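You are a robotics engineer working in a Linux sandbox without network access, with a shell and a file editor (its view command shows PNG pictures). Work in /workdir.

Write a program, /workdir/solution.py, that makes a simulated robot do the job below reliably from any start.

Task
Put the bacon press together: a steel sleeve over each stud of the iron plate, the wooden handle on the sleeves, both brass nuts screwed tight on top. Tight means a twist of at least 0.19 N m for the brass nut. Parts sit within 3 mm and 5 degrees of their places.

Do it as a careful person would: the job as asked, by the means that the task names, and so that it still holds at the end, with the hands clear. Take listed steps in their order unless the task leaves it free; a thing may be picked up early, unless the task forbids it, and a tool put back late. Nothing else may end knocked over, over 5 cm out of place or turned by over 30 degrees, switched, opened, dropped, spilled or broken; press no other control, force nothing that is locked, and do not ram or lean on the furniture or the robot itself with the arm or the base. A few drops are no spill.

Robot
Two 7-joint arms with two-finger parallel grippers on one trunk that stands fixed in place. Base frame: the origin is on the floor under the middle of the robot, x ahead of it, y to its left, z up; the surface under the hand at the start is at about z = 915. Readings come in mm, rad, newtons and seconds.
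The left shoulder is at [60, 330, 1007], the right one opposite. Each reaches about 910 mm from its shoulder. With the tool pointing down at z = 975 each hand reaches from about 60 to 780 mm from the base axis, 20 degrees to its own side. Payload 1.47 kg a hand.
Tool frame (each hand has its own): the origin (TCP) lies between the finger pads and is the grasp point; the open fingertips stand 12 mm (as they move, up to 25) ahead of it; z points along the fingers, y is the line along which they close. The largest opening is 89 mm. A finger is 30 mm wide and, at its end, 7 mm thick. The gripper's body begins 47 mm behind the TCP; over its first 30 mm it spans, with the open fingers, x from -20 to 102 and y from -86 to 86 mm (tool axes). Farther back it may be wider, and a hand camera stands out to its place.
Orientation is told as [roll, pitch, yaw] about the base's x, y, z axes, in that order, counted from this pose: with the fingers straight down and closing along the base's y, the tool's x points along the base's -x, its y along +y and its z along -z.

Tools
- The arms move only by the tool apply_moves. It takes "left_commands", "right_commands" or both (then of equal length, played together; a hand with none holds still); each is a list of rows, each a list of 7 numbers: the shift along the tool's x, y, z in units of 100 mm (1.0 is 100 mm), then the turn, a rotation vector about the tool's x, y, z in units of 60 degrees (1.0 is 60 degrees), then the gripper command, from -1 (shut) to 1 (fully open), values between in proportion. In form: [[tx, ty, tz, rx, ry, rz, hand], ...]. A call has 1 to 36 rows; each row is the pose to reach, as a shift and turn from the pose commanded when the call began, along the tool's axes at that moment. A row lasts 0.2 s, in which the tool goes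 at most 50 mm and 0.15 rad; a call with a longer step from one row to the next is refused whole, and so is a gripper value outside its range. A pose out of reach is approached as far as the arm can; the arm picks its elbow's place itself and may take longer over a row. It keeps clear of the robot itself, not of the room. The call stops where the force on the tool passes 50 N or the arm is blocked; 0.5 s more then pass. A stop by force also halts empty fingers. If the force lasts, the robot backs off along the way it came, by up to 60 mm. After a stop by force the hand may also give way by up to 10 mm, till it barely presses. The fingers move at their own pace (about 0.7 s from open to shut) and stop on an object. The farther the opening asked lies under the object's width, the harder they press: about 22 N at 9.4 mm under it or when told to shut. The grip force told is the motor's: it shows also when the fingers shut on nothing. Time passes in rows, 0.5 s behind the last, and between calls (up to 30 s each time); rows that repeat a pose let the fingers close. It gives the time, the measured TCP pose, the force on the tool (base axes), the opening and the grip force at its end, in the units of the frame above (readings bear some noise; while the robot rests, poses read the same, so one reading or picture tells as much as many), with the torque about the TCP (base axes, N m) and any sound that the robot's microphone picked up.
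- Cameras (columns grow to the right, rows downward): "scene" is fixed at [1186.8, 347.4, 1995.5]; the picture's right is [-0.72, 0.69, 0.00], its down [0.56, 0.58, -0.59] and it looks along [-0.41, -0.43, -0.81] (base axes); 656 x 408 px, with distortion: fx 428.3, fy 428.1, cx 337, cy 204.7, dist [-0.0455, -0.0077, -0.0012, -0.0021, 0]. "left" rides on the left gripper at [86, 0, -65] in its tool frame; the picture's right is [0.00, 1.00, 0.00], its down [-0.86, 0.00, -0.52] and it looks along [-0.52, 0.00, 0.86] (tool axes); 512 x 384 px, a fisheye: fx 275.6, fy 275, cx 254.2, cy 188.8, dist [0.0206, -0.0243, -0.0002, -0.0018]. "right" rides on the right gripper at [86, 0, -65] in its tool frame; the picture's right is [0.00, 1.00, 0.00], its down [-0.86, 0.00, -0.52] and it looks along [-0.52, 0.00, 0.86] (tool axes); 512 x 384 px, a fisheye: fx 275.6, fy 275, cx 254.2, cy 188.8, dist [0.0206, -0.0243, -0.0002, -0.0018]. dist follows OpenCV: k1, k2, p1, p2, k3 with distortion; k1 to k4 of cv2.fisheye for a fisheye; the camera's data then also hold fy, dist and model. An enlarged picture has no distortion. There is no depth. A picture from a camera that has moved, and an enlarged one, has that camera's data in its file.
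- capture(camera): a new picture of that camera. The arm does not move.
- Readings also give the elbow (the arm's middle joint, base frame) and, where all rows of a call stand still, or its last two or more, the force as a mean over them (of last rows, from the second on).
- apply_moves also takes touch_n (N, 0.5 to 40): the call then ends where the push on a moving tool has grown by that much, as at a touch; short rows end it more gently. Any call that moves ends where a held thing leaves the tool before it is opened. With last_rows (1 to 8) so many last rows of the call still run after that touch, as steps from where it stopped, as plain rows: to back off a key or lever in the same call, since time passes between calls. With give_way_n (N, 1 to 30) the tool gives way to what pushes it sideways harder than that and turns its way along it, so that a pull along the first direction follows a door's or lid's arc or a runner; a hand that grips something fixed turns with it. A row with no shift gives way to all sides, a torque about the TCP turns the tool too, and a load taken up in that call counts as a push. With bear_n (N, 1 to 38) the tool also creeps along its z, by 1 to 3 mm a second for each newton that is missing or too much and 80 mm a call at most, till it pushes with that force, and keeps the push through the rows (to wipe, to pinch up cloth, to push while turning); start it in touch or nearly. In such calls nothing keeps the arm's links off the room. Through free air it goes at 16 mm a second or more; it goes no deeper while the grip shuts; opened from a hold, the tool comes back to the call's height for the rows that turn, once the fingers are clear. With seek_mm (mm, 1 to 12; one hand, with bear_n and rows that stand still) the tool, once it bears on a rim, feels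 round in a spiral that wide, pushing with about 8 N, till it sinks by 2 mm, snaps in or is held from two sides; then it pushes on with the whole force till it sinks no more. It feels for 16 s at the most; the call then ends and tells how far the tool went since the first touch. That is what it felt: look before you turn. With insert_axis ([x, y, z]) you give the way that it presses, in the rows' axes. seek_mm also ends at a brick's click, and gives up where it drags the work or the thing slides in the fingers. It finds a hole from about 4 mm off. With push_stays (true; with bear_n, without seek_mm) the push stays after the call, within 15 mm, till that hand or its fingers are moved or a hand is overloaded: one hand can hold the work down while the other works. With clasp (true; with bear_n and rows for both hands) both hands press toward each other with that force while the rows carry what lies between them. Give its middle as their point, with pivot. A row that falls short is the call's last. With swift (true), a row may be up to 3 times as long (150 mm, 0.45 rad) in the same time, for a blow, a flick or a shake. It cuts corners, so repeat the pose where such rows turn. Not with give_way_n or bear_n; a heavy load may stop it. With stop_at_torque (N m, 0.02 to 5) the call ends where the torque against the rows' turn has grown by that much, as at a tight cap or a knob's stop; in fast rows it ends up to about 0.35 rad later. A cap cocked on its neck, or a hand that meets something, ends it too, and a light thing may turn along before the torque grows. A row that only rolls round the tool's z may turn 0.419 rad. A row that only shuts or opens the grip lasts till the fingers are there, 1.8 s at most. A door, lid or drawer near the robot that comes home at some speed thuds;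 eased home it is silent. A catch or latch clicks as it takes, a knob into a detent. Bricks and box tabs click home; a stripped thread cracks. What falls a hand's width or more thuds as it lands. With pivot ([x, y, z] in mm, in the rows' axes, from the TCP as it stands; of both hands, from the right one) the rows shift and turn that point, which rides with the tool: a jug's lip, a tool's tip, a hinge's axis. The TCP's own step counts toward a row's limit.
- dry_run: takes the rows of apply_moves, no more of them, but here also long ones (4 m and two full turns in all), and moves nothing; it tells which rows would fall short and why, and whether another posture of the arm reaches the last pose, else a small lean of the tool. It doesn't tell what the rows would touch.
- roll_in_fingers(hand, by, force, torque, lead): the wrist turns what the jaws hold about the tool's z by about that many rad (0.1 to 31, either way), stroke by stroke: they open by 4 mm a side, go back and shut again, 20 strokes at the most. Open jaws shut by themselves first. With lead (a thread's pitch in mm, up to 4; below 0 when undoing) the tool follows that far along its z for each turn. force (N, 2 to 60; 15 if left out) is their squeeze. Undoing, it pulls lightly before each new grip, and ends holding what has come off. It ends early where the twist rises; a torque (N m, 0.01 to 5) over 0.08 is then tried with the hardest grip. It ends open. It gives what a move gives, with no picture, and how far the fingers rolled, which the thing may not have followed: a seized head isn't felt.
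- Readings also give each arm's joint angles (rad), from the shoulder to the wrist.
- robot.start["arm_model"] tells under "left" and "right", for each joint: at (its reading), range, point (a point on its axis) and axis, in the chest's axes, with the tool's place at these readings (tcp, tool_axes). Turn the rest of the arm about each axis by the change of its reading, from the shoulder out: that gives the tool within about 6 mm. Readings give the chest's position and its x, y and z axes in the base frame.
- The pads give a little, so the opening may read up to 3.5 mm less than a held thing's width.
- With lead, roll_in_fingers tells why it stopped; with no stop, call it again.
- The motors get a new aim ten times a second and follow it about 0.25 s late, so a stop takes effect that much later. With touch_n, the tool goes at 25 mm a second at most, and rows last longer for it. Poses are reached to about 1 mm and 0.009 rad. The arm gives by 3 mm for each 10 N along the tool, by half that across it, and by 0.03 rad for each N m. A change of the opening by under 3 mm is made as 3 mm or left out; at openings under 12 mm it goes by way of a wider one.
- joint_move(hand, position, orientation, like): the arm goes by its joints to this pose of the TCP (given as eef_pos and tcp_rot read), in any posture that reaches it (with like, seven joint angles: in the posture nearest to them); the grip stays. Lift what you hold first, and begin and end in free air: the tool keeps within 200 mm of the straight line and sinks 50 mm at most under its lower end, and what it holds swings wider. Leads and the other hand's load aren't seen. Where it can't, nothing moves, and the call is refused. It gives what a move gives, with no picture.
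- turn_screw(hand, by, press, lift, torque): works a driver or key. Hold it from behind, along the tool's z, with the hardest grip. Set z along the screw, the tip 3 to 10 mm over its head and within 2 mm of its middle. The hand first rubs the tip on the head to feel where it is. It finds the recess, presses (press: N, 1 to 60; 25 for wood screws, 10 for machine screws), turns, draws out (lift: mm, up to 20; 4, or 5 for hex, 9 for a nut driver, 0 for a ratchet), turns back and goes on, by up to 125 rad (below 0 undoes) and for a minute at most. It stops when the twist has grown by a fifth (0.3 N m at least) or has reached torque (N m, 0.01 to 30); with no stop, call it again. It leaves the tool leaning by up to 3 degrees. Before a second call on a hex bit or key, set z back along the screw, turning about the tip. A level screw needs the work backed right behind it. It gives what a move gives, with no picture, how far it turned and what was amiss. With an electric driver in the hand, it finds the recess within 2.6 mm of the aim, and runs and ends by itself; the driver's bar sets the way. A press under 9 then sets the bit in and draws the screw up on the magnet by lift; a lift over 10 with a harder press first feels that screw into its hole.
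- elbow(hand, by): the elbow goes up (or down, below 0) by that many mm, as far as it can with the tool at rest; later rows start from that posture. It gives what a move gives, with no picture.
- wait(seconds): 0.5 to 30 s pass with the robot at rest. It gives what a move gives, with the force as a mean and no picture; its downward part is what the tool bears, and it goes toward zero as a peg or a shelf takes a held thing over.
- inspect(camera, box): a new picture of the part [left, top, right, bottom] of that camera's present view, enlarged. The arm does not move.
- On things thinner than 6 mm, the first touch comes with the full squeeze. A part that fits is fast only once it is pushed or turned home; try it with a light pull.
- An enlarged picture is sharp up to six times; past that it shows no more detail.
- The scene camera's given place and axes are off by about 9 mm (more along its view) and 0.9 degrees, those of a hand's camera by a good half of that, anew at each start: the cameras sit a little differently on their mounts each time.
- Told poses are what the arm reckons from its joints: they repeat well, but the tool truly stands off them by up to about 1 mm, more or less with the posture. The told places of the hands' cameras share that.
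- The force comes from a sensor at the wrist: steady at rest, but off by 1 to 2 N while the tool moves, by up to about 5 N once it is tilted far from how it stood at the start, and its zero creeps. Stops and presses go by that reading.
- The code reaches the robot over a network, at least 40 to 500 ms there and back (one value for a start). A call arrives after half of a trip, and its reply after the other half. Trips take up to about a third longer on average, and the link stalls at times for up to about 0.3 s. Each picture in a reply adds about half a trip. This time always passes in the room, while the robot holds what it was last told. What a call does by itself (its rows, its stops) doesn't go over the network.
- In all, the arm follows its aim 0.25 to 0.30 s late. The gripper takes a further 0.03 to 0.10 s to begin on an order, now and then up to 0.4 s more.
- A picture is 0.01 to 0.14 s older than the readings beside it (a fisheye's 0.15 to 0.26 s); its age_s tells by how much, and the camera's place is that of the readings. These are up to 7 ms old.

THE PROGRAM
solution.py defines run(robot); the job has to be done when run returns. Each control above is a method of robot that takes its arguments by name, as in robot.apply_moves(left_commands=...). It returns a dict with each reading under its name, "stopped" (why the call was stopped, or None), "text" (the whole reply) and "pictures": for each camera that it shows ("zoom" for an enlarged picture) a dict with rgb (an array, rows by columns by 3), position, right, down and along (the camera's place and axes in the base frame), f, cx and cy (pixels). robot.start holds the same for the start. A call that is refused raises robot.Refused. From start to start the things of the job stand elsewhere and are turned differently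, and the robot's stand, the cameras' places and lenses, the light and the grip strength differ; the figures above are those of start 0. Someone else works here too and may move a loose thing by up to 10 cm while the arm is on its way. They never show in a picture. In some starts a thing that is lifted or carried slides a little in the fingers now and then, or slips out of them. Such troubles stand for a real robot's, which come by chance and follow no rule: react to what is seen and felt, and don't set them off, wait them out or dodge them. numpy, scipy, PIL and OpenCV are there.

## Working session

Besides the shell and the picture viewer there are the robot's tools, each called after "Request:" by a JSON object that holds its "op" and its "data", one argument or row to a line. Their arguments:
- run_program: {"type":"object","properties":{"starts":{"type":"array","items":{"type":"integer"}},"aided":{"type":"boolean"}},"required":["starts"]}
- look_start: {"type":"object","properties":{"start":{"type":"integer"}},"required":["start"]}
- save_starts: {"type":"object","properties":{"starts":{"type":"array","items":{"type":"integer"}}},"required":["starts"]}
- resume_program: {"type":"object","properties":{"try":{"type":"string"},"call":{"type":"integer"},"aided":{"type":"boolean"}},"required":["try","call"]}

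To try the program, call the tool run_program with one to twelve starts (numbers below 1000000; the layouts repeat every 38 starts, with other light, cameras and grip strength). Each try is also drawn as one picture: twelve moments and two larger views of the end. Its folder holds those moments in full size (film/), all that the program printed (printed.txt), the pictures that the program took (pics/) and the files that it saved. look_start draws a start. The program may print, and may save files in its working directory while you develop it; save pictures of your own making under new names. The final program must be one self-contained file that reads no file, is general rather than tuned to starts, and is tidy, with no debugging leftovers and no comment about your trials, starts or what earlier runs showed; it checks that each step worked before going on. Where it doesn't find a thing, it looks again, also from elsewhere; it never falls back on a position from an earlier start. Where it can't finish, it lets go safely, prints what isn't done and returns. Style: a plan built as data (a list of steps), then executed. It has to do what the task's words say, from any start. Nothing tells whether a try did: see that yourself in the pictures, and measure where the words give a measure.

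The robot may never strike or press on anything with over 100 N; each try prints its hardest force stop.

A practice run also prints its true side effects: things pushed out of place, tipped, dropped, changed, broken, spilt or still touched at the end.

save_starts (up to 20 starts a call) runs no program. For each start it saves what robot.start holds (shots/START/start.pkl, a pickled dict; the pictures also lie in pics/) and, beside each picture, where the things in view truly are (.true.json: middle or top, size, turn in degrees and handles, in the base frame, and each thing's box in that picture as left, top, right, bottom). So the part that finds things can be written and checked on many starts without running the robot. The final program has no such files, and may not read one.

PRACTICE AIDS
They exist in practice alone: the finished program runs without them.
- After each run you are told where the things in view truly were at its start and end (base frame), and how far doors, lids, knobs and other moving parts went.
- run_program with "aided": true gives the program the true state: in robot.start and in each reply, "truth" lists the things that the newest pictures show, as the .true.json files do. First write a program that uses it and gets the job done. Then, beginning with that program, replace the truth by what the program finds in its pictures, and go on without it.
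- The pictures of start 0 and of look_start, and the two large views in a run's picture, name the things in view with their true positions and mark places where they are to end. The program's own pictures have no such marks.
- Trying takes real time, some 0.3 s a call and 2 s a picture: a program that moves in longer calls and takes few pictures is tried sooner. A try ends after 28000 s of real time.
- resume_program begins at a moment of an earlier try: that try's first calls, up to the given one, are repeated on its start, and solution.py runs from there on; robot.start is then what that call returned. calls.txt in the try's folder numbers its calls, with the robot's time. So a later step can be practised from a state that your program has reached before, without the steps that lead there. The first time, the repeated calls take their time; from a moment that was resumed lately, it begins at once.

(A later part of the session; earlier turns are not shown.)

View /tmp/a.png

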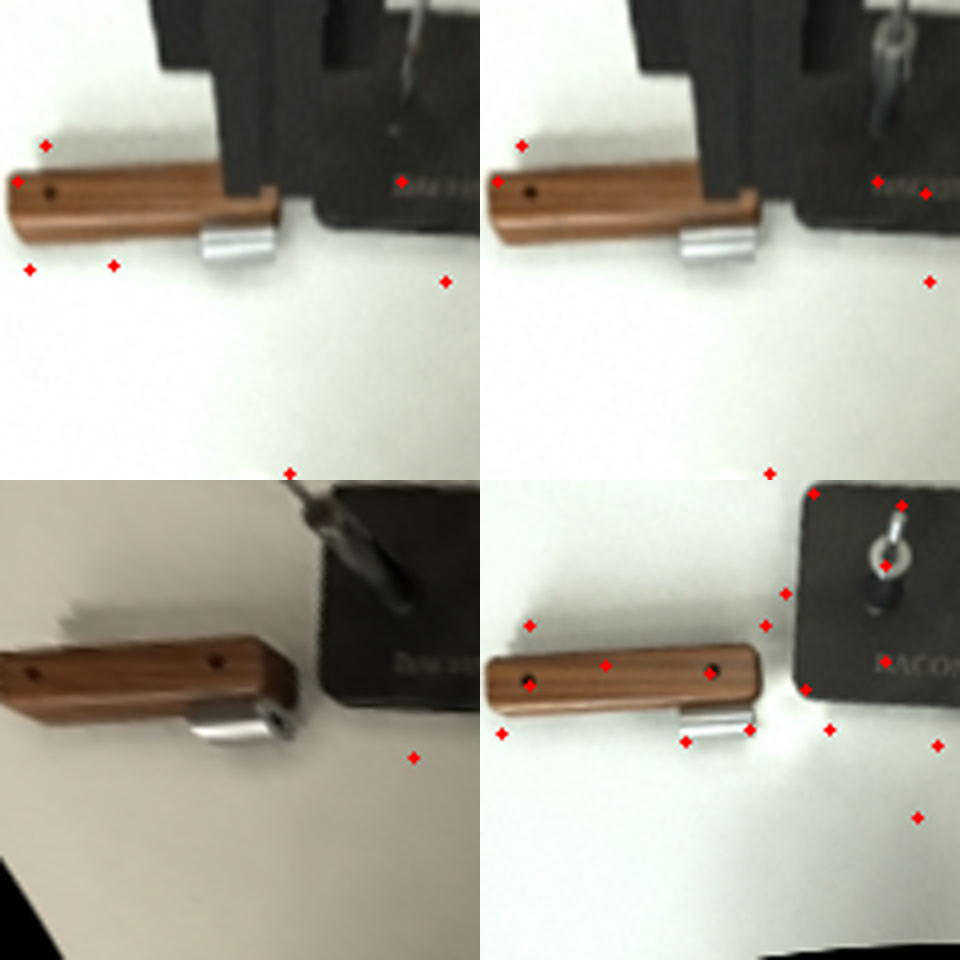

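```bash
cd /workdir; wc -l src/*.py; cat src/a_base.py src/b_see.py
```

```text
  236 src/a_base.py
  232 src/b_see.py
  339 src/c_hand.py
  508 src/d_job.py
 1315 total
"""Put the bacon press together: a sleeve on each stud, the handle on the sleeves, both nuts tight.

Lengths are in mm and angles in degrees unless a name or a robot call says otherwise.
"""
from dataclasses import dataclass, replace
from itertools import product

import cv2
import numpy as np
from scipy.optimize import least_squares, minimize
from scipy.spatial.transform import Rotation

UP = np.array([0.0, 0.0, 1.0])
DOWN = np.diag([-1.0, 1.0, -1.0])
COUNTER = 915.0
STUD_TIP = COUNTER + 77.0
STUD_OFFSET = 45.0
HANDLE_TOP = COUNTER + 65.0
CLEAR = STUD_TIP + 14.0
FINGERTIP = 25.5
SPARE = 18.0
THREAD_PITCH = 1.0
ELBOW_UP = [0.4, -0.3, 0.0, 1.8, 0.0, 1.7, -1.2]
FAINT, SURE = 0.6, 0.8


class Mishap(Exception):
    """A step did not turn out as meant and may be tried again."""


# Geometry

def unit(vector):
    return vector / np.linalg.norm(vector)


def turn(vector):
    return Rotation.from_rotvec(vector).as_matrix()


def yawed(degrees):
    return turn(UP * np.radians(degrees))


def wrap(degrees):
    return (degrees + 180.0) % 360.0 - 180.0


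def bearing(vector):
    return np.degrees(np.arctan2(vector[1], vector[0]))


def elevation(vector):
    return np.degrees(np.arctan2(vector[2], np.hypot(vector[0], vector[1])))


def apart(a, b):
    return np.hypot(a[0] - b[0], a[1] - b[1])


def posed(roll, pitch, yaw=0.0):
    return Rotation.from_euler("xyz", [roll, pitch, yaw], degrees=True).as_matrix()


def tool_axes(heading, lean=0.0):
    """Tool axes for a heading about the vertical and a lean that lifts the camera's side."""
    return posed(0.0, lean, heading) @ DOWN


# Outlines: rows of a point and a tangent, about a thing's middle, for an eye at a given place

def ring(radius, centre, count, start=0.0, sweep=360.0):
    angle = np.radians(start + sweep * (np.arange(count) + 0.5) / count)
    out = np.c_[np.cos(angle), np.sin(angle), 0 * angle]
    return np.c_[centre + radius * out, np.cross(UP, out)]


def line(first, last, count):
    return np.c_[np.linspace(first, last, count), np.tile(unit(np.subtract(last, first)), (count, 1))]


def flanks(radius, top, bottom, eye, count):
    side = yawed(bearing(eye))[:, 1] * radius
    return np.vstack([line(s + UP * top, s + UP * bottom, count) for s in (side, -side)])


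def slab(length, width, height, corner, fillet, eye):
    """Silhouette of a block with round corners and edges."""
    x, y, pieces = length / 2 - corner, width / 2 - corner, []
    for quarter, (a, b) in enumerate([(1, 1), (-1, 1), (-1, -1), (1, -1)]):
        pieces.append(ring(corner, (a * x, b * y, 0), 4, 90.0 * quarter, 90.0))
    for s in (1, -1):
        pieces.append(line([s * x, s * width / 2, 0], [-s * x, s * width / 2, 0], 18))
        pieces.append(line([s * length / 2, -s * y, 0], [s * length / 2, s * y, 0], int(18 * y / x) + 2))
    points, tangents = np.hsplit(np.vstack(pieces), 2)
    out = np.cross(tangents, UP)
    slant = np.arctan2(((eye - points) * out).sum(1), eye[2])[:, None]
    drop = np.sign(slant) * (height / 2 - fillet) + fillet * np.sin(slant)
    return np.c_[points + out * fillet * (np.cos(slant) - 1) - UP * drop, tangents]


def two_faced(outline):
    """The outline of a thing whose underside is like its top."""
    mirror = np.array([1.0, 1.0, -1.0])
    return lambda eye: outline(eye) if eye[2] >= 0.0 else outline(eye * mirror) * np.tile(mirror, 2)


@two_faced
def sleeve_outline(eye):
    rise = elevation(eye - UP * 18.0)
    count = 20 if rise > 25.0 else 8
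    pieces = [ring(8.62, UP * 18.0, 2 * count)]
    if rise > 12.0:
        pieces += [ring(4.12, UP * 18.0, count), ring(3.33, UP * 17.35, count)]
    if rise < 75.0:
        pieces += [flanks(9.0, 16.0, -16.0, eye, 10), ring(9.0, UP * -17.5, 14, bearing(eye) - 80.0, 160.0)]
    return np.vstack(pieces)


def nut_outline(eye):
    """A knurled disc with a hub beneath it."""
    rise, near = elevation(eye), bearing(eye)
    if rise > 25.0:
        return np.vstack([ring(11.93, UP * 7.5, 44), ring(3.39, UP * 7.5, 26)])
    if rise < -25.0:
        return np.vstack([ring(11.93, UP * -2.5, 32, near - 125.0, 250.0), ring(7.0, UP * -7.5, 36),
                          ring(3.32, UP * -6.9, 14)])
    sweep = 160.0 if abs(rise) < 10.0 else 360.0
    return np.vstack([ring(11.93, UP * 7.5, 24, near - 80.0, sweep if rise > 0.0 else 160.0),
                      ring(11.93, UP * -2.5, 18, near - 80.0, 160.0), flanks(12.8, 6.0, -1.0, eye, 6),
                      ring(7.0, UP * -7.5, 16, near - 80.0, sweep if rise < 0.0 else 160.0),
                      flanks(7.0, -5.0, -7.0, eye, 3)])


@two_faced
def handle_outline(eye):
    if abs(eye[1]) > 2.0 * eye[2]:
        side = posed(-90.0 * np.sign(eye[1]), 0.0)
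        return (slab(135.4, 18.0, 28.3, 2.2, 8.9, eye @ side).reshape(-1, 3) @ side.T).reshape(-1, 6)
    holes = [ring(3.55, (s * STUD_OFFSET, 0, 9.0), 26) for s in (1, -1)]
    return np.vstack(holes + [slab(135.4, 28.3, 18.0, 8.9, 2.2, eye)])


def plate_outline(eye):
    return slab(177.0, 111.0, 8.0, 13.7, 3.0, eye)


def stud_outline(eye):
    return np.vstack([ring(1.96, 0 * UP, 24), flanks(3.04, -2.0, -11.0, eye, 8),
                      ring(3.04, UP * -1.5, 12, bearing(eye) + 90.0, 180.0),
                      ring(3.04, UP * -11.65, 12, bearing(eye) - 90.0, 180.0)])


# Things

def turned(*levels):
    """Points on a round body, from its radius at some heights."""
    return np.vstack([ring(radius, UP * height, 24, 7.5)[:, :3] for radius, height in levels])


def block(*sizes):
    spans = [np.linspace(-size / 2, size / 2, int(size / 9) + 2) for size in sizes]
    return np.stack(np.meshgrid(*spans), -1).reshape(-1, 3)


class Kind:
    """A sort of thing.

    Its seat is the height of its middle on the studs, its bite how much of it the fingers take. Guises and falls
    are the rolls and pitches in which it may lie after a slip: those that look much like upright, and the others.
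    """

    def __init__(self, name, outline, shape, count=1, seat=0.0, bite=0.0, guises=(), falls=()):
        self.name, self.outline, self.shape, self.count = name, outline, shape, count
        self.seat, self.bite, self.guises, self.falls = seat, bite, guises, falls
        self.length, self.width, self.height = np.ptp(shape, axis=0)
        self.round = self.length < self.width + 1.0


PLATE = Kind("plate", plate_outline, block(177.0, 111.0, 8.0))
STUD = Kind("stud", stud_outline, block(6.0, 6.0, 24.0))
SLEEVE = Kind("sleeve", sleeve_outline, turned(*[(9.0, height) for height in np.linspace(-18.0, 18.0, 7)]),
              count=2, seat=COUNTER + 29.0, bite=20.0, falls=[(0, 90), (0, 67), (0, -67)])
HANDLE = Kind("handle", handle_outline, block(135.4, 28.0, 18.0),
              count=1, seat=COUNTER + 56.0, bite=15.5, guises=[(0, 7), (0, -7)], falls=[(90, 0), (20, 0), (-20, 0)])
NUT = Kind("nut", nut_outline, turned((7.0, -7.5), (13.0, -2.5), (13.0, 2.5), (13.0, 7.5), (3.0, 7.5)),
           count=2, seat=COUNTER + 78.0, bite=12.5, guises=[(180, 0)], falls=[(0, 90), (0, -90), (0, 43), (0, -43)])
PARTS = (HANDLE, NUT, SLEEVE)


@dataclass(frozen=True, eq=False)
class Thing:
    """A thing's middle and axes (z along its hole), and how well a picture bore out its outline.

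    The score is the mean over the whole outline, the support the mean over its weaker half.
    """
    kind: Kind
    centre: np.ndarray
    axes: np.ndarray
    score: float = 0.0
    support: float = 0.0

    @property
    def upright(self):
        return self.axes[2, 2] > 0.999

    @property
    def plumb(self):
        """Whether it looks the same however it is turned about the vertical."""
        return self.kind.round and abs(self.axes[2, 2]) > 0.999

    @property
    def depth(self):
        """How far its underside lies below its middle."""
        return -(self.kind.shape @ self.axes[2]).min()

    @property
    def foot(self):
        cloud = self.cloud()
        return cloud[cloud[:, 2] < cloud[:, 2].min() + 0.5].mean(0)

    @property
    def credible(self):
        """Whether it shows all round; a fallen part has to show better, since any corner looks like half of one."""
        return self.score > SURE and self.support > (0.3 if self.upright or self.plumb else 0.5)

    @property
    def merit(self):
        """A rank among rival fits, which favours the usual stance and allows for the faint hub of an upturned nut."""
        return self.support + 0.3 * self.score + (0.15 if self.upright else 0.4 * self.plumb)

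    def at(self, height):
        return replace(self, centre=np.r_[self.centre[:2], height])

    def cloud(self):
        return self.centre + self.kind.shape @ self.axes.T


# Seeing

def sample(image, pixels):
    pixels = pixels.astype(np.float32)
    return cv2.remap(image, pixels[..., 0], pixels[..., 1], cv2.INTER_LINEAR)


def shift(direction, span):
    """A freedom for View.fit: a twist that moves an outline by about 1 mm, and how far to search."""
    return np.r_[direction, 0.0, 0.0, 0.0], span


def spin(thing, axis, degrees):
    radius = 0.8 * np.linalg.norm(np.cross(thing.cloud() - thing.centre, axis), axis=1).max()
    return np.r_[0.0, 0.0, 0.0, axis / radius], np.radians(degrees) * radius


def level(thing, span, degrees=0.0):
    """Freedoms of a thing that rests on a level surface."""
    shifts = [shift([1.0, 0.0, 0.0], span), shift([0.0, 1.0, 0.0], span)]
    return shifts if thing.plumb else shifts + [spin(thing, UP, degrees)]


class View:
    """A picture together with the corrected place of its camera."""

    def __init__(self, picture, fix):
        self.lens, self.rgb, self.slopes = picture, picture["rgb"], {}
        self.correct(fix)

    def correct(self, fix):
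        told = np.array([self.lens[key] for key in ("right", "down", "along")]).T
        self.place, self.axes = self.lens["position"] + told @ fix[:3], told @ turn(fix[3:])
        return self

    def project(self, points):
        return pixels_of((points - self.place) @ self.axes, self.lens)

    def scale(self, point):
        return self.lens["f"] / np.linalg.norm(point - self.place)

    def nearer(self, thing, rise):
        """The freedom along the line of sight, by so much height either way."""
        way = (self.place - thing.centre) / max(thing.kind.length, thing.kind.height)
        return shift(way, rise / abs(way[2]))

    def slid_to(self, thing, height):
        """The thing, moved along the line of sight until its middle is at a height."""
        sight = thing.centre + UP * thing.depth / 2 - self.place
        return replace(thing, centre=thing.centre + sight * (height - thing.centre[2]) / sight[2])

    def hides(self, points, point):
        """Whether any of some points lies on the line of sight through a point."""
        offsets, sight = points - self.place, unit(point - self.place)
        return (np.linalg.norm(offsets - np.outer(offsets @ sight, sight), axis=1) < 7.0).any()

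    def edges(self, blur):
        """Structure tensor of the picture at a blur in pixels, and the level of its grain."""
        if blur not in self.slopes:
            image = cv2.GaussianBlur(np.log(self.rgb.astype(np.float32) + 20.0), (0, 0), blur)
            gx, gy = cv2.Sobel(image, -1, 1, 0), cv2.Sobel(image, -1, 0, 1)
            tensor = np.dstack([(gx * gx).sum(2), (gx * gy).sum(2), (gy * gy).sum(2)])
            grain = np.sqrt(np.median(tensor[..., 0] + tensor[..., 2]))
            self.slopes[blur] = tensor, 1.5 * grain + 0.03 / blur
        return self.slopes[blur]

    def agreement(self, points, tangents, blur):
        """How well the picture's edges run along a line at each of its points (0: not at all)."""
        tensor, grain = self.edges(blur)
        pixels = self.project(points)
        way = self.project(points + 0.05 * tangents) - pixels
        x, y = np.moveaxis(way / (np.linalg.norm(way, axis=-1, keepdims=True) + 1e-9), -1, 0)
        xx, xy, yy = np.moveaxis(sample(tensor, pixels), -1, 0)
        along = np.maximum(xx * x * x + 2 * xy * x * y + yy * y * y, 0.0)
        across = np.maximum(xx + yy - along, 0.0)
        return np.log((np.sqrt(across) + grain) / (np.sqrt(along) + grain))

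    def fit(self, thing, freedoms, coarse, starts=10):
        """The thing, moved within its freedoms to where its outline best lies on the picture's edges.

        The search is refined from so many of the best places on a grid; with none, from where the thing is.
        """
        outline = thing.kind.outline((self.place - thing.centre) @ thing.axes)
        points, tangents = outline[:, :3] @ thing.axes.T, outline[:, 3:] @ thing.axes.T
        twists, spans = (np.array(column) for column in zip(*freedoms))
        scale = self.scale(thing.centre)

        def scores(amounts, blur):
            moves = np.atleast_2d(amounts) @ twists
            back = turn(-moves[:, 3:])
            return self.agreement(thing.centre + moves[:, None, :3] + points @ back, tangents @ back, blur)

        def cost(amounts, blur):
            return np.maximum(np.abs(amounts) - spans - step, 0.0).sum() - scores(amounts, blur).mean()

        def refined(amounts, blurs):
            for blur in blurs:
                simplex = amounts + np.vstack([0 * amounts, np.eye(len(amounts)) * blur / scale])
                options = dict(initial_simplex=simplex, xatol=0.03, fatol=2e-3)
                amounts = minimize(cost, amounts, args=(blur,), method="Nelder-Mead", options=options).x
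            return amounts

        step = max(coarse, 1.0 / scale)
        blurs = sorted({round(max(scale * mm, 1.0), 1) for mm in (0.7 * coarse, 0.3 * coarse, 0.1)}, reverse=True)
        grid = np.meshgrid(*[step * np.arange(-count, count + 1) for count in spans // step * bool(starts)])
        grid = np.stack(grid, -1).reshape(-1, len(spans))
        batches = np.array_split(grid, len(grid) // 1000 + 1)
        order = np.argsort(np.concatenate([-scores(batch, blurs[0]).mean(1) for batch in batches]))
        ends = [refined(grid[index], blurs[-2:] if rank else blurs) for rank, index in enumerate(order[:starts or 1])]
        best = min(ends, key=lambda amounts: cost(amounts, blurs[-1]))
        move, ranked = best @ twists, np.sort(scores(best, blurs[-1])[0])
        return Thing(thing.kind, thing.centre + move[:3], turn(move[3:]) @ thing.axes,
                     ranked.mean(), ranked[:len(ranked) // 2].mean())

    def recognise(self, guess, floors, span, coarse):
        """The best fit of a part near the line of sight to a guess, on a floor between two heights."""
        def depth(thing):
            return [self.nearer(thing, np.ptp(floors) / 2)] if np.ptp(floors) else []

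        def resting(axes, coarse, starts):
            thing = replace(guess, axes=axes)
            thing = self.slid_to(thing, np.mean(floors) + thing.depth)
            return self.fit(thing, level(thing, span, 7.0) + depth(thing), coarse, starts if np.ptp(floors) else 1)

        def leaning(thing):
            for _ in range(2):
                tips = [spin(thing, axis, 25.0) for axis in thing.axes.T[:2 if kind.round else 3]]
                thing = self.fit(thing, level(thing, 8.0)[:2] + depth(thing) + tips, coarse, 0)
            return thing

        def levelled(thing):
            thing = replace(thing, axes=yawed(bearing(thing.axes[:, 0])))
            return self.fit(thing, level(thing, 4.0, 2.0) + depth(thing), coarse, 0)

        kind, yaw = guess.kind, bearing(guess.axes[:, 0])
        stances = [yawed(yaw)] + [posed(*guise, yaw) for guise in kind.guises] + ([] if guess.upright else [guess.axes])
        fits = [resting(axes, coarse, 10) for axes in stances]
        if max(thing.support for thing in fits) < SURE:
            falls = kind.falls if np.ptp(floors) else kind.falls[:1]
            headings = np.arange(0.0, 180.0, 15.0) if kind.round else [yaw]
            fits += [resting(posed(*fall, heading), 1.5 * coarse, 2) for fall, heading in product(falls, headings)]
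        fits.sort(key=lambda thing: -thing.merit)
        if np.ptp(floors) and fits[0].support < 1.2:
            leaners = [leaning(thing) for thing in fits[:3]]
            fits += [levelled(thing) for thing in leaners if thing.axes[2, 2] > 0.98]
            best = max(thing.merit for thing in fits)
            fits += [thing for thing in leaners if thing.merit > best + 0.2 and not thing.upright]
        return max(fits, key=lambda thing: thing.merit)


def pixels_of(local, lens):
    flat, depth = local[..., :2], local[..., 2:]
    if lens.get("model") == "fisheye":
        off = np.linalg.norm(flat, axis=-1, keepdims=True) + 1e-9
        angle = np.minimum(np.arctan2(off, depth), 1.35)
        flat = flat / off * angle * np.polyval(np.r_[lens["dist"][::-1], 1.0], angle ** 2)
    else:
        flat = flat / np.maximum(depth, 1.0)
    return flat * [lens["f"], lens.get("fy", lens["f"])] + [lens["cx"], lens["cy"]]


class Chart:
    """The counter from above, drawn from one picture, with the places where a part may lie."""
    PITCH = 2.0
    GROUND = np.stack(np.broadcast_arrays(np.arange(160.0, 900.0, PITCH)[:, None],
                                          np.arange(-600.0, 600.0, PITCH), COUNTER + 10.0), -1)

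    def __init__(self, view, seen):
        colour = np.log(sample(view.rgb, view.project(self.GROUND)).astype(np.float32) + 8.0)
        light = colour.mean(2)
        low, high = np.percentile(light[seen], [70, 92])
        colour -= np.median(colour[seen & (light >= low) & (light <= high)], axis=0)
        self.light = colour.mean(2)
        red, green, blue = np.moveaxis(colour, -1, 0)
        yellow = (green - blue > 0.56) & (red - green < 0.62 * (green - blue))
        self.masks = {NUT: seen & yellow, HANDLE: seen & (red - blue > 0.36) & ~yellow,
                      PLATE: seen & (self.light < -0.9) & (red - blue < 0.3)}
        white = self.shrunk(seen & (self.light > -0.55) & (red - blue < 0.25), 8.0)
        hull = np.zeros(seen.shape, np.uint8)
        if white.any():
            cv2.fillConvexPoly(hull, cv2.convexHull(cv2.findNonZero(white.astype(np.uint8))), 1)
        near = np.linalg.norm(self.GROUND[..., :2] - view.place[:2], axis=-1) < 420.0
        self.searched = self.shrunk(seen, 8.0) & near & ~self.shrunk(hull == 0, 25.0)
        self.counter = ~self.shrunk(hull == 0, 8.0)
        self.bare = white & near & (np.hypot(*np.gradient(cv2.GaussianBlur(self.light, (0, 0), 1.0))) < 0.035)

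    @classmethod
    def margin(cls, mask):
        """How far each cell lies inside a region."""
        return cv2.distanceTransform(mask.astype(np.uint8), cv2.DIST_L2, 5) * cls.PITCH

    @classmethod
    def shrunk(cls, mask, distance):
        return cls.margin(mask) > distance

    def on_counter(self, thing):
        return (apart(self.GROUND[self.counter].T, thing.centre) < self.PITCH).any()

    def peaks(self, response, least, radius):
        """Cells where a response peaks, strongest first."""
        size = 2 * int(radius / self.PITCH) + 1
        top = response >= cv2.dilate(response, np.ones((size, size)))
        kept = []
        for cell in sorted(map(tuple, np.argwhere(top & self.searched & (response > least))), key=response.item)[::-1]:
            if all(apart(cell, other) * self.PITCH > radius for other in kept):
                kept.append(cell)
        return kept

    def patches(self, kind):
        """Guesses for a kind of thing from its colour and size."""
        reach = int((kind.length / 2 + 30.0) / self.PITCH)
        offsets = np.moveaxis(np.mgrid[-reach:reach + 1, -reach:reach + 1], 0, -1) * self.PITCH
        yaws, responses = [0.0] if kind.round else np.arange(0.0, 180.0, 6.0), []
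        for yaw in yaws:
            beyond = (np.abs(offsets @ yawed(yaw)[:2, :2]) - [kind.length / 2, kind.width / 2]).max(-1)
            inside, around = beyond < -2.0, (beyond > 6.0) & (beyond < 16.0)
            kernel = (inside / inside.sum() - 1.5 * around / around.sum()).astype(np.float32)
            responses.append(cv2.filter2D(self.masks[kind].astype(np.float32), -1, kernel))
        best = np.argmax(responses, axis=0)
        cells = self.peaks(np.max(responses, axis=0), 0.2 if kind.round else 0.4, kind.length * 0.8)
        return [Thing(kind, self.GROUND[cell], yawed(yaws[best[cell]])) for cell in cells[:kind.count + 2]]

    def specks(self):
        """Guesses for a sleeve, which has no colour of its own: small things, also right beside large ones."""
        corners = np.sqrt(np.abs(cv2.cornerMinEigenVal(cv2.GaussianBlur(self.light, (0, 0), 0.8), 7)))
        large = self.shrunk(np.any(list(self.masks.values()), axis=0), 9.0)
        cells = self.peaks(corners, 0.012, 18.0)
        cells += [cell for cell in self.peaks(corners * self.shrunk(~large, 22.0), 0.006, 18.0)
                  if all(apart(cell, other) * self.PITCH > 12.0 for other in cells)]
        return [Thing(SLEEVE, self.GROUND[cell], np.eye(3)) for cell in cells]
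```

```bash
cd /workdir; cat src/c_hand.py
```

```text
# Moving

class Hand:
    """One arm with its gripper and camera."""

    def __init__(self, robot, side):
        self.robot, self.side = robot, side
        self.sign = 1.0 if side == "left" else -1.0
        self.shoulder = np.array([60.0, 330.0 * self.sign, 1007.0])
        self.home = np.array([250.0, 420.0 * self.sign, 1170.0])
        self.perch = np.array([390.0, 190.0 * self.sign, 1170.0])
        self.grip, self.held, self.span = 1.0, None, 0.0
        self.fix, self.bias = np.zeros(6), np.zeros(3)
        self.read(robot.start)
        self.lens = robot.start["pictures"][side]
        told = View(self.lens, self.fix)
        self.mount, self.mount_axes = (told.place - self.tcp) @ self.axes, self.axes.T @ told.axes

    def read(self, reply):
        self.tcp = reply[self.side + "_eef_pos"] + self.bias
        self.axes = Rotation.from_euler("xyz", reply[self.side + "_tcp_rot"]).as_matrix() @ DOWN
        self.width = reply[self.side + "_grip_width"]
        self.force = np.array(reply[self.side + "_ft_force"], float)  #D
        self.torque = np.array(reply[self.side + "_torque"], float)  #D
        self.squeeze = reply[self.side + "_finger_force"]  #D
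        self.joints = np.array(reply[self.side + "_joint angles"])  #D
        self.wrist = np.degrees(reply[self.side + "_joint angles"][6])
        return reply

    def align(self, stands):
        """Split the camera's told offsets from the TCP into its place on the hand and a bias of the readings."""
        factors = np.vstack([np.c_[axes, np.eye(3)[:, :2]] for axes, _ in stands])
        solved = np.linalg.lstsq(factors, np.concatenate([offset for _, offset in stands]), rcond=None)[0]
        self.mount, self.bias = solved[:3], np.r_[solved[3:], 0.0]

    @property
    def heading(self):
        return bearing(self.axes[:, 1]) - 90.0

    def azimuth(self, point):
        return bearing(point - self.shoulder)

    def wrist_at(self, tcp, axes):
        """About where the last joint would stand in a pose."""
        return self.sign * wrap(bearing(axes[:, 1]) + 90.0 - self.azimuth(tcp))

    def to_wrist(self, tcp, axes):
        return tcp - 247.0 * axes[:, 2] - self.shoulder

    def slack(self, tcp, axes):
        """How much farther the arm could stretch in a pose; below 0 the pose is out of reach."""
        to_wrist = self.to_wrist(tcp, axes)
        along = to_wrist @ axes[:, 2]
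        return 648.8 - np.hypot(along, np.linalg.norm(to_wrist - along * axes[:, 2]) - 76.0)

    def strain(self, poses):
        """A cost for a set of poses that grows near the arm's limits."""
        slack = min(self.slack(*pose) for pose in poses)
        wrist = max(abs(self.wrist_at(*pose)) for pose in poses)
        if slack < 2.0 or wrist > 148.0 or min(np.linalg.norm(self.to_wrist(*pose)) for pose in poses) < 260.0:
            return np.inf
        return max(0.0, 35.0 - slack) / 12.0 + (wrist / 130.0) ** 4

    def drawn_in(self, tcp, axes):
        """The nearest place toward the shoulder that is within easy reach."""
        inward = yawed(self.azimuth(tcp))[:, 0] * -5.0
        for _ in range(80):
            if self.slack(tcp, axes) > 6.0:
                break
            tcp = tcp + inward
        return tcp

    def rows(self, rows, **options):
        commands = [[float(value) for value in (*row, self.grip)] for row in rows]
        reply = self.read(self.robot.apply_moves(**{self.side + "_commands": commands}, **options))
        note('   mv', self.side[0], len(rows), options, self.tcp, 'w', self.width, self.squeeze, 'F', self.force, 'T', self.torque, 'J', self.joints, reply['stopped'])  #D
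        if self.held and self.width < self.span - 6.0:
            name, self.held = self.held.kind.name, None
            raise Mishap(f"the {name} slipped out of the {self.side} hand")
        return reply["stopped"]

    def move(self, tcp, axes=None, opening=None, step=40.0, rest=1, **options):
        """Go straight to a pose; tells why the move was stopped, if it was."""
        if opening is not None:
            self.grip = np.clip(opening / 44.5 - 1.0, -1.0, 1.0)
        way = (tcp - self.tcp) @ self.axes
        swing = np.zeros(3) if axes is None else Rotation.from_matrix(self.axes.T @ axes).as_rotvec()
        count = int(np.clip(np.ceil(max(np.linalg.norm(way) / step, np.linalg.norm(swing) / 0.13)), 1, 36 - rest))
        last = np.r_[way / 100.0, swing / np.radians(60.0)]
        return self.rows([last * min(row / count, 1.0) for row in range(1, count + rest + 1)], **options)

    def go(self, tcp, axes, **options):
        """Go through free air to a pose, turning the way that the wrist allows."""
        wrist = self.wrist + wrap(self.wrist_at(self.tcp, self.axes) - self.wrist)
        swing = self.sign * (self.wrist_at(tcp, axes) - wrist) + wrap(self.azimuth(tcp) - self.azimuth(self.tcp))
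        legs = int(abs(swing) // 140.0) + 1
        for left in range(legs, 1, -1):
            if self.move(self.tcp + (tcp - self.tcp) / left, yawed(swing / legs) @ self.axes, rest=0, **options):
                raise Mishap(f"the {self.side} arm was stopped on its way")
        for _ in range(2):
            if self.move(tcp, axes, **options):
                raise Mishap(f"the {self.side} arm was stopped on its way")
            if np.linalg.norm(self.tcp - tcp) < 4.0 and np.abs(self.axes - axes).max() < 0.04:
                return
        raise Mishap(f"the {self.side} arm fell short of a pose")

    def settle(self, tcp, axes):
        """Go to a pose nearby and take out what is left of the arm's error."""
        self.go(tcp, axes, step=15.0)
        for _ in range(3):
            if apart(self.tcp, tcp) < 0.45 and np.abs(self.axes - axes).max() < 0.006:
                break
            self.move(tcp, axes)

    def set_opening(self, opening):
        self.move(self.tcp, opening=opening, rest=4)

    def backed_off(self, tcp, axes):
        """The place behind a pose, along the tool, where the fingers pass over the studs."""
        lowest = tcp[2] + FINGERTIP * axes[2, 2] - 15.0 * abs(axes[2, 0])
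        return tcp + axes[:, 2] * min(0.0, (CLEAR + 4.0 - lowest) / axes[2, 2])

    def withdraw(self):
        """Go straight up until the fingers pass over the studs."""
        rise = self.backed_off(self.tcp, self.axes)[2] - self.tcp[2]
        if rise > 2.0:
            self.move(self.drawn_in(self.tcp + UP * rise, self.axes), step=10.0)

    def get_ready(self):
        """Rise to the perch and bring the elbow up, so that every joint has room for the next reach."""
        self.withdraw()
        if self.move(self.perch, tool_axes(self.heading)) or self.tcp[2] < CLEAR + 80.0:
            raise Mishap(f"the {self.side} arm cannot rise")
        self.read(self.robot.joint_move(hand=self.side, position=self.perch.tolist(),
                                        orientation=[0.0, 0.0, self.sign * np.pi / 2], like=ELBOW_UP))
        note('   ready', self.tcp, self.joints)  #D

    def park(self):
        if np.linalg.norm(self.tcp - self.home) > 10.0:
            self.get_ready()
            self.go(self.home, self.axes)

    def view_of(self, picture):
        """The view in a picture of this hand's camera, which also tells best where the hand has come to rest."""
        told = View(picture, np.zeros(6))
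        self.axes = told.axes @ self.mount_axes.T
        self.tcp = told.place - self.axes @ self.mount
        return told.correct(self.fix)

    def capture(self):
        return self.view_of(self.robot.capture(camera=self.side)["pictures"][self.side])

    def camera(self):
        place, axes = self.tcp + self.axes @ self.mount, self.axes @ self.mount_axes
        return place + axes @ self.fix[:3], axes @ turn(self.fix[3:])

    def look(self, thing, margin):
        """An enlarged picture of a thing and a margin round it."""
        place, axes = self.camera()
        pixels = pixels_of((thing.cloud() - place) @ axes, self.lens)
        size = np.array(self.lens["rgb"].shape[1::-1]) - 1
        half = np.ptp(pixels, axis=0).max() / 2 + margin * self.lens["f"] / np.linalg.norm(thing.centre - place)
        half = int(np.clip(half, 36, size.min() // 2))
        middle = np.clip((pixels.min(0) + pixels.max(0)) / 2, half, size - half).astype(int)
        reply = self.robot.inspect(camera=self.side, box=[int(edge) for edge in (*(middle - half), *(middle + half))])
        return self.view_of(reply["pictures"]["zoom"])

    def sees(self, points):
        """Which points are in the camera's picture and not behind the shut fingers."""
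        place, axes = self.camera()
        middle = np.array(self.lens["rgb"].shape[1::-1]) / 2
        off = pixels_of((points - place) @ axes, self.lens) - middle
        framed = (np.abs(off) < middle - 4.0).all(-1) & (np.linalg.norm(off, axis=-1) < self.lens["f"])
        eye, sight = (place - self.tcp) @ self.axes, (points - place) @ self.axes
        share = (17.0 - eye[0]) / np.minimum(sight[..., 0], -1e-6)
        y, z = eye[1] + share * sight[..., 1], eye[2] + share * sight[..., 2]
        hidden = (share < 1.0) & (z < 29.0) & (np.abs(y) < np.interp(z, [-36, -14, 12, 14], [90, 24, 20, 11]))
        return framed & ~hidden

    def take(self, thing):
        self.held = replace(thing, centre=(thing.centre - self.tcp) @ self.axes, axes=self.axes.T @ thing.axes)
        self.span = self.width + 1.0

    def load(self):
        """The held part in the base frame."""
        return replace(self.held, centre=self.tcp + self.axes @ self.held.centre, axes=self.axes @ self.held.axes)

    def raise_load(self):
        self.move(self.tcp + carried(self.load()).centre - self.load().centre, step=10.0)

    def release(self):
        self.held = None
        self.set_opening(self.span + SPARE)
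        self.withdraw()

    def rolling_pose(self, nut, heading):
        """Fingertips round a nut and just above the handle, tipped outward no more than the arm's reach needs."""
        for tip in np.radians(np.arange(7.0)):
            axes = turn(-tip * yawed(self.azimuth(nut.centre))[:, 1]) @ tool_axes(heading)
            tcp = nut.at(HANDLE_TOP + 5.0 + 27.0 * tip).centre - FINGERTIP * axes[:, 2]
            if self.slack(tcp, axes) > 8.0:
                break
        return tcp, axes

    def roll(self, nut, angle, twist):
        """Roll a nut in the fingers by up to so many rad; tells whether the wrist felt the twist in N m."""
        self.settle(*self.rolling_pose(nut, self.heading))
        reply = self.read(self.robot.roll_in_fingers(hand=self.side, by=angle, lead=THREAD_PITCH, torque=twist))
        note(' roll', angle, twist, self.tcp - nut.centre, reply[self.side + '_tcp_rot'], reply.get('fingers rolled'), reply.get('strokes'), reply['stopped'])  #D
        return "torque asked" in (reply["stopped"] or "")


# Choosing grips

LEANS = np.arange(-26.0, 65.0, 6.0)
LARGEST_SWING = 78.0
PAD = np.mgrid[-10.0:10.5, 0.0:1.0, -6.5:9.0:0.5].reshape(3, -1).T


@dataclass(frozen=True, eq=False)
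class Grip:
    """A tool pose that takes a part, the part as it then lies in the tool's frame, and how it is to stand next."""
    tcp: np.ndarray
    axes: np.ndarray
    held: Thing
    stance: np.ndarray
    cost: float
    for_studs: bool = False

    @property
    def opening(self):
        return np.ptp(self.held.cloud()[:, 1]) + SPARE

    @property
    def manner(self):
        return (self.for_studs, *np.r_[self.held.centre / 40.0, self.held.axes.flat, self.stance.flat].round(2))

    def variants(self):
        """This grip, and the same with either edge of the pads, for a part that lies against something."""
        yield self
        for aside in np.outer([9.0, -9.0], [1.0, 0.0, 0.0]):
            yield replace(self, tcp=self.tcp + self.axes @ aside, cost=self.cost + 3.5,
                          held=replace(self.held, centre=self.held.centre - aside))

    def unlike(self, other):
        return max(np.abs(np.subtract(self.manner, other.manner)).max(), np.abs(self.axes - other.axes).max())


def pose_for(held, target):
    """The tool pose that brings a held part to a target."""
    axes = target.axes @ held.axes.T
    return target.centre - axes @ held.centre, axes


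def carried(thing):
    """The thing at the height where it passes over the studs."""
    return thing.at(max(CLEAR + thing.depth, thing.centre[2]))


def grips_on(part):
    """Grips that put an upright part on the studs, turn a fallen one toward upright, or just move one."""
    kind = part.kind
    start = bearing(part.axes[:, 2 if kind.round and not part.plumb else 0])
    for heading in start + np.arange(0.0, 360.0, 15.0 if kind.round else 180.0):
        axes = yawed(heading).T @ part.axes
        if part.upright:
            yield from mounting_grip(part, heading, 0.0).variants()
            yield from (mounting_grip(part, heading, lean) for lean in (10.0, 20.0, 30.0))
        if not kind.round:
            pitch = -elevation(axes[:, 0]) * np.sign(axes[0, 0])
            for roll, lean, along in product([0.0] if abs(axes[2, 2]) > 0.7 else [90.0, -90.0], (0.0, 20.0),
                                             (0.0, 22.0, -22.0, 44.0, -44.0)):
                yield from moving_grips(part, heading, pitch + lean, (roll, pitch), (0.53 * roll, 0.0), along)
        elif not part.upright:
            yield from righting_grips(part, heading, axes[:, 2])


def righting_grips(part, heading, hole):
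    """Grips on a fallen round part, whose hole points a given way in the heading's axes."""
    if abs(hole[1]) < 0.15:
        period = 360.0 if part.kind is NUT else 180.0
        pitches = np.degrees(np.arctan2(hole[0], hole[2])) + period * np.arange(-1, 2)
        for pitch, lean in product(pitches[np.abs(pitches) < period / 2 + 8.0], LEANS):
            swing = -np.clip(pitch, -LARGEST_SWING, LARGEST_SWING)
            if LEANS[0] <= lean + swing <= LEANS[-1]:
                yield from moving_grips(part, heading, lean, (0.0, pitch), (0.0, pitch + swing))
    if part.plumb or (abs(hole[1]) > 0.9 and abs(hole[0]) < 0.1):
        lie = (180.0 if part.plumb else -90.0 * np.sign(hole[1]), 0.0)
        for grip in moving_grips(part, heading, 0.0, lie, lie):
            yield from replace(grip, cost=grip.cost + 10.0).variants()


def mounting_grip(part, heading, lean):
    kind, axes, touch = part.kind, tool_axes(heading, lean), -0.2 * lean
    rise = max(kind.height / 2 - kind.bite, 2.5 + (15.0 + touch) * np.sin(np.radians(lean)) - kind.height / 2)
    tcp = part.centre + UP * rise - axes @ [touch, 0.0, FINGERTIP]
    held = Thing(kind, (part.centre - tcp) @ axes, tool_axes(0.0, lean).T)
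    return Grip(tcp, axes, held, np.eye(3), lean / 12.0, for_studs=True)


def moving_grips(part, heading, lean, lie, stance, along=0.0):
    """The fullest holds that keep the fingertips off the floor, as the part lies and in its next stance.

    Both are given as a roll and a pitch. The second hold also keeps the fingertips above the plate's edge.
    """
    axes, lie, stance = tool_axes(heading, lean), posed(*lie), posed(*stance)
    turned_so = tool_axes(0.0, lean).T @ lie
    held = Thing(part.kind, -along * turned_so[:, 0], turned_so)
    cloud = held.cloud()
    corner = [15.0, (np.ptp(cloud[:, 1]) + SPARE) / 2 + 7.0, 0.0]
    rooms = [PAD @ down + (cloud @ down).max() - np.abs(down) @ corner
             for down in (-held.axes @ lie[2], -held.axes @ stance[2])]
    x, _, z = (PAD[:, None] + cloud[cloud[:, 1] > cloud[:, 1].max() - 0.05]).T
    holds = np.clip(np.minimum(15.0 - np.abs(x), -z), 0.0, 8.0).sum(0) - 0.01 * np.abs(PAD[:, 0])
    for room in (2.0, PLATE.height + 3.0):
        allowed = holds * (rooms[0] > room) * (rooms[1] > 2.0)
        if allowed.max() > 2.5:
            taken = replace(held, centre=held.centre + PAD[allowed.argmax()] + UP * FINGERTIP)
            cost = abs(lean) / 24.0 + 24.0 / allowed.max() + abs(along) / 30.0
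            yield Grip(part.centre - axes @ taken.centre, axes, taken, stance, cost)


def clearance(tcp, axes, opening, points):
    """Least distance between the gripper and some points."""
    gap = opening / 2
    boxes = np.array([[-15, 15, gap + 8, 3, 26], [-15, 15, gap + 18, -20, 3], [-20, 20, gap + 42, -77, -20],
                      [20, 102, 35, -95, -47], [-45, 45, 66, -250, -77]])
    x, y, z = ((points - tcp) @ axes).T[:, :, None]
    beyond = [np.maximum(boxes[:, 0] - x, x - boxes[:, 1]), np.abs(y) - boxes[:, 2],
              np.maximum(boxes[:, 3] - z, z - boxes[:, 4])]
    return np.linalg.norm(np.maximum(beyond, 0.0), axis=0).min()


def crowding(tcp, axes, opening, obstacles):
    """A cost that grows as the open gripper comes near other things."""
    room = clearance(tcp, axes, opening, obstacles)
    return max(0.0, 16.0 - room) / 3.0 + (0.0 if room > 2.0 else 20.0)
```

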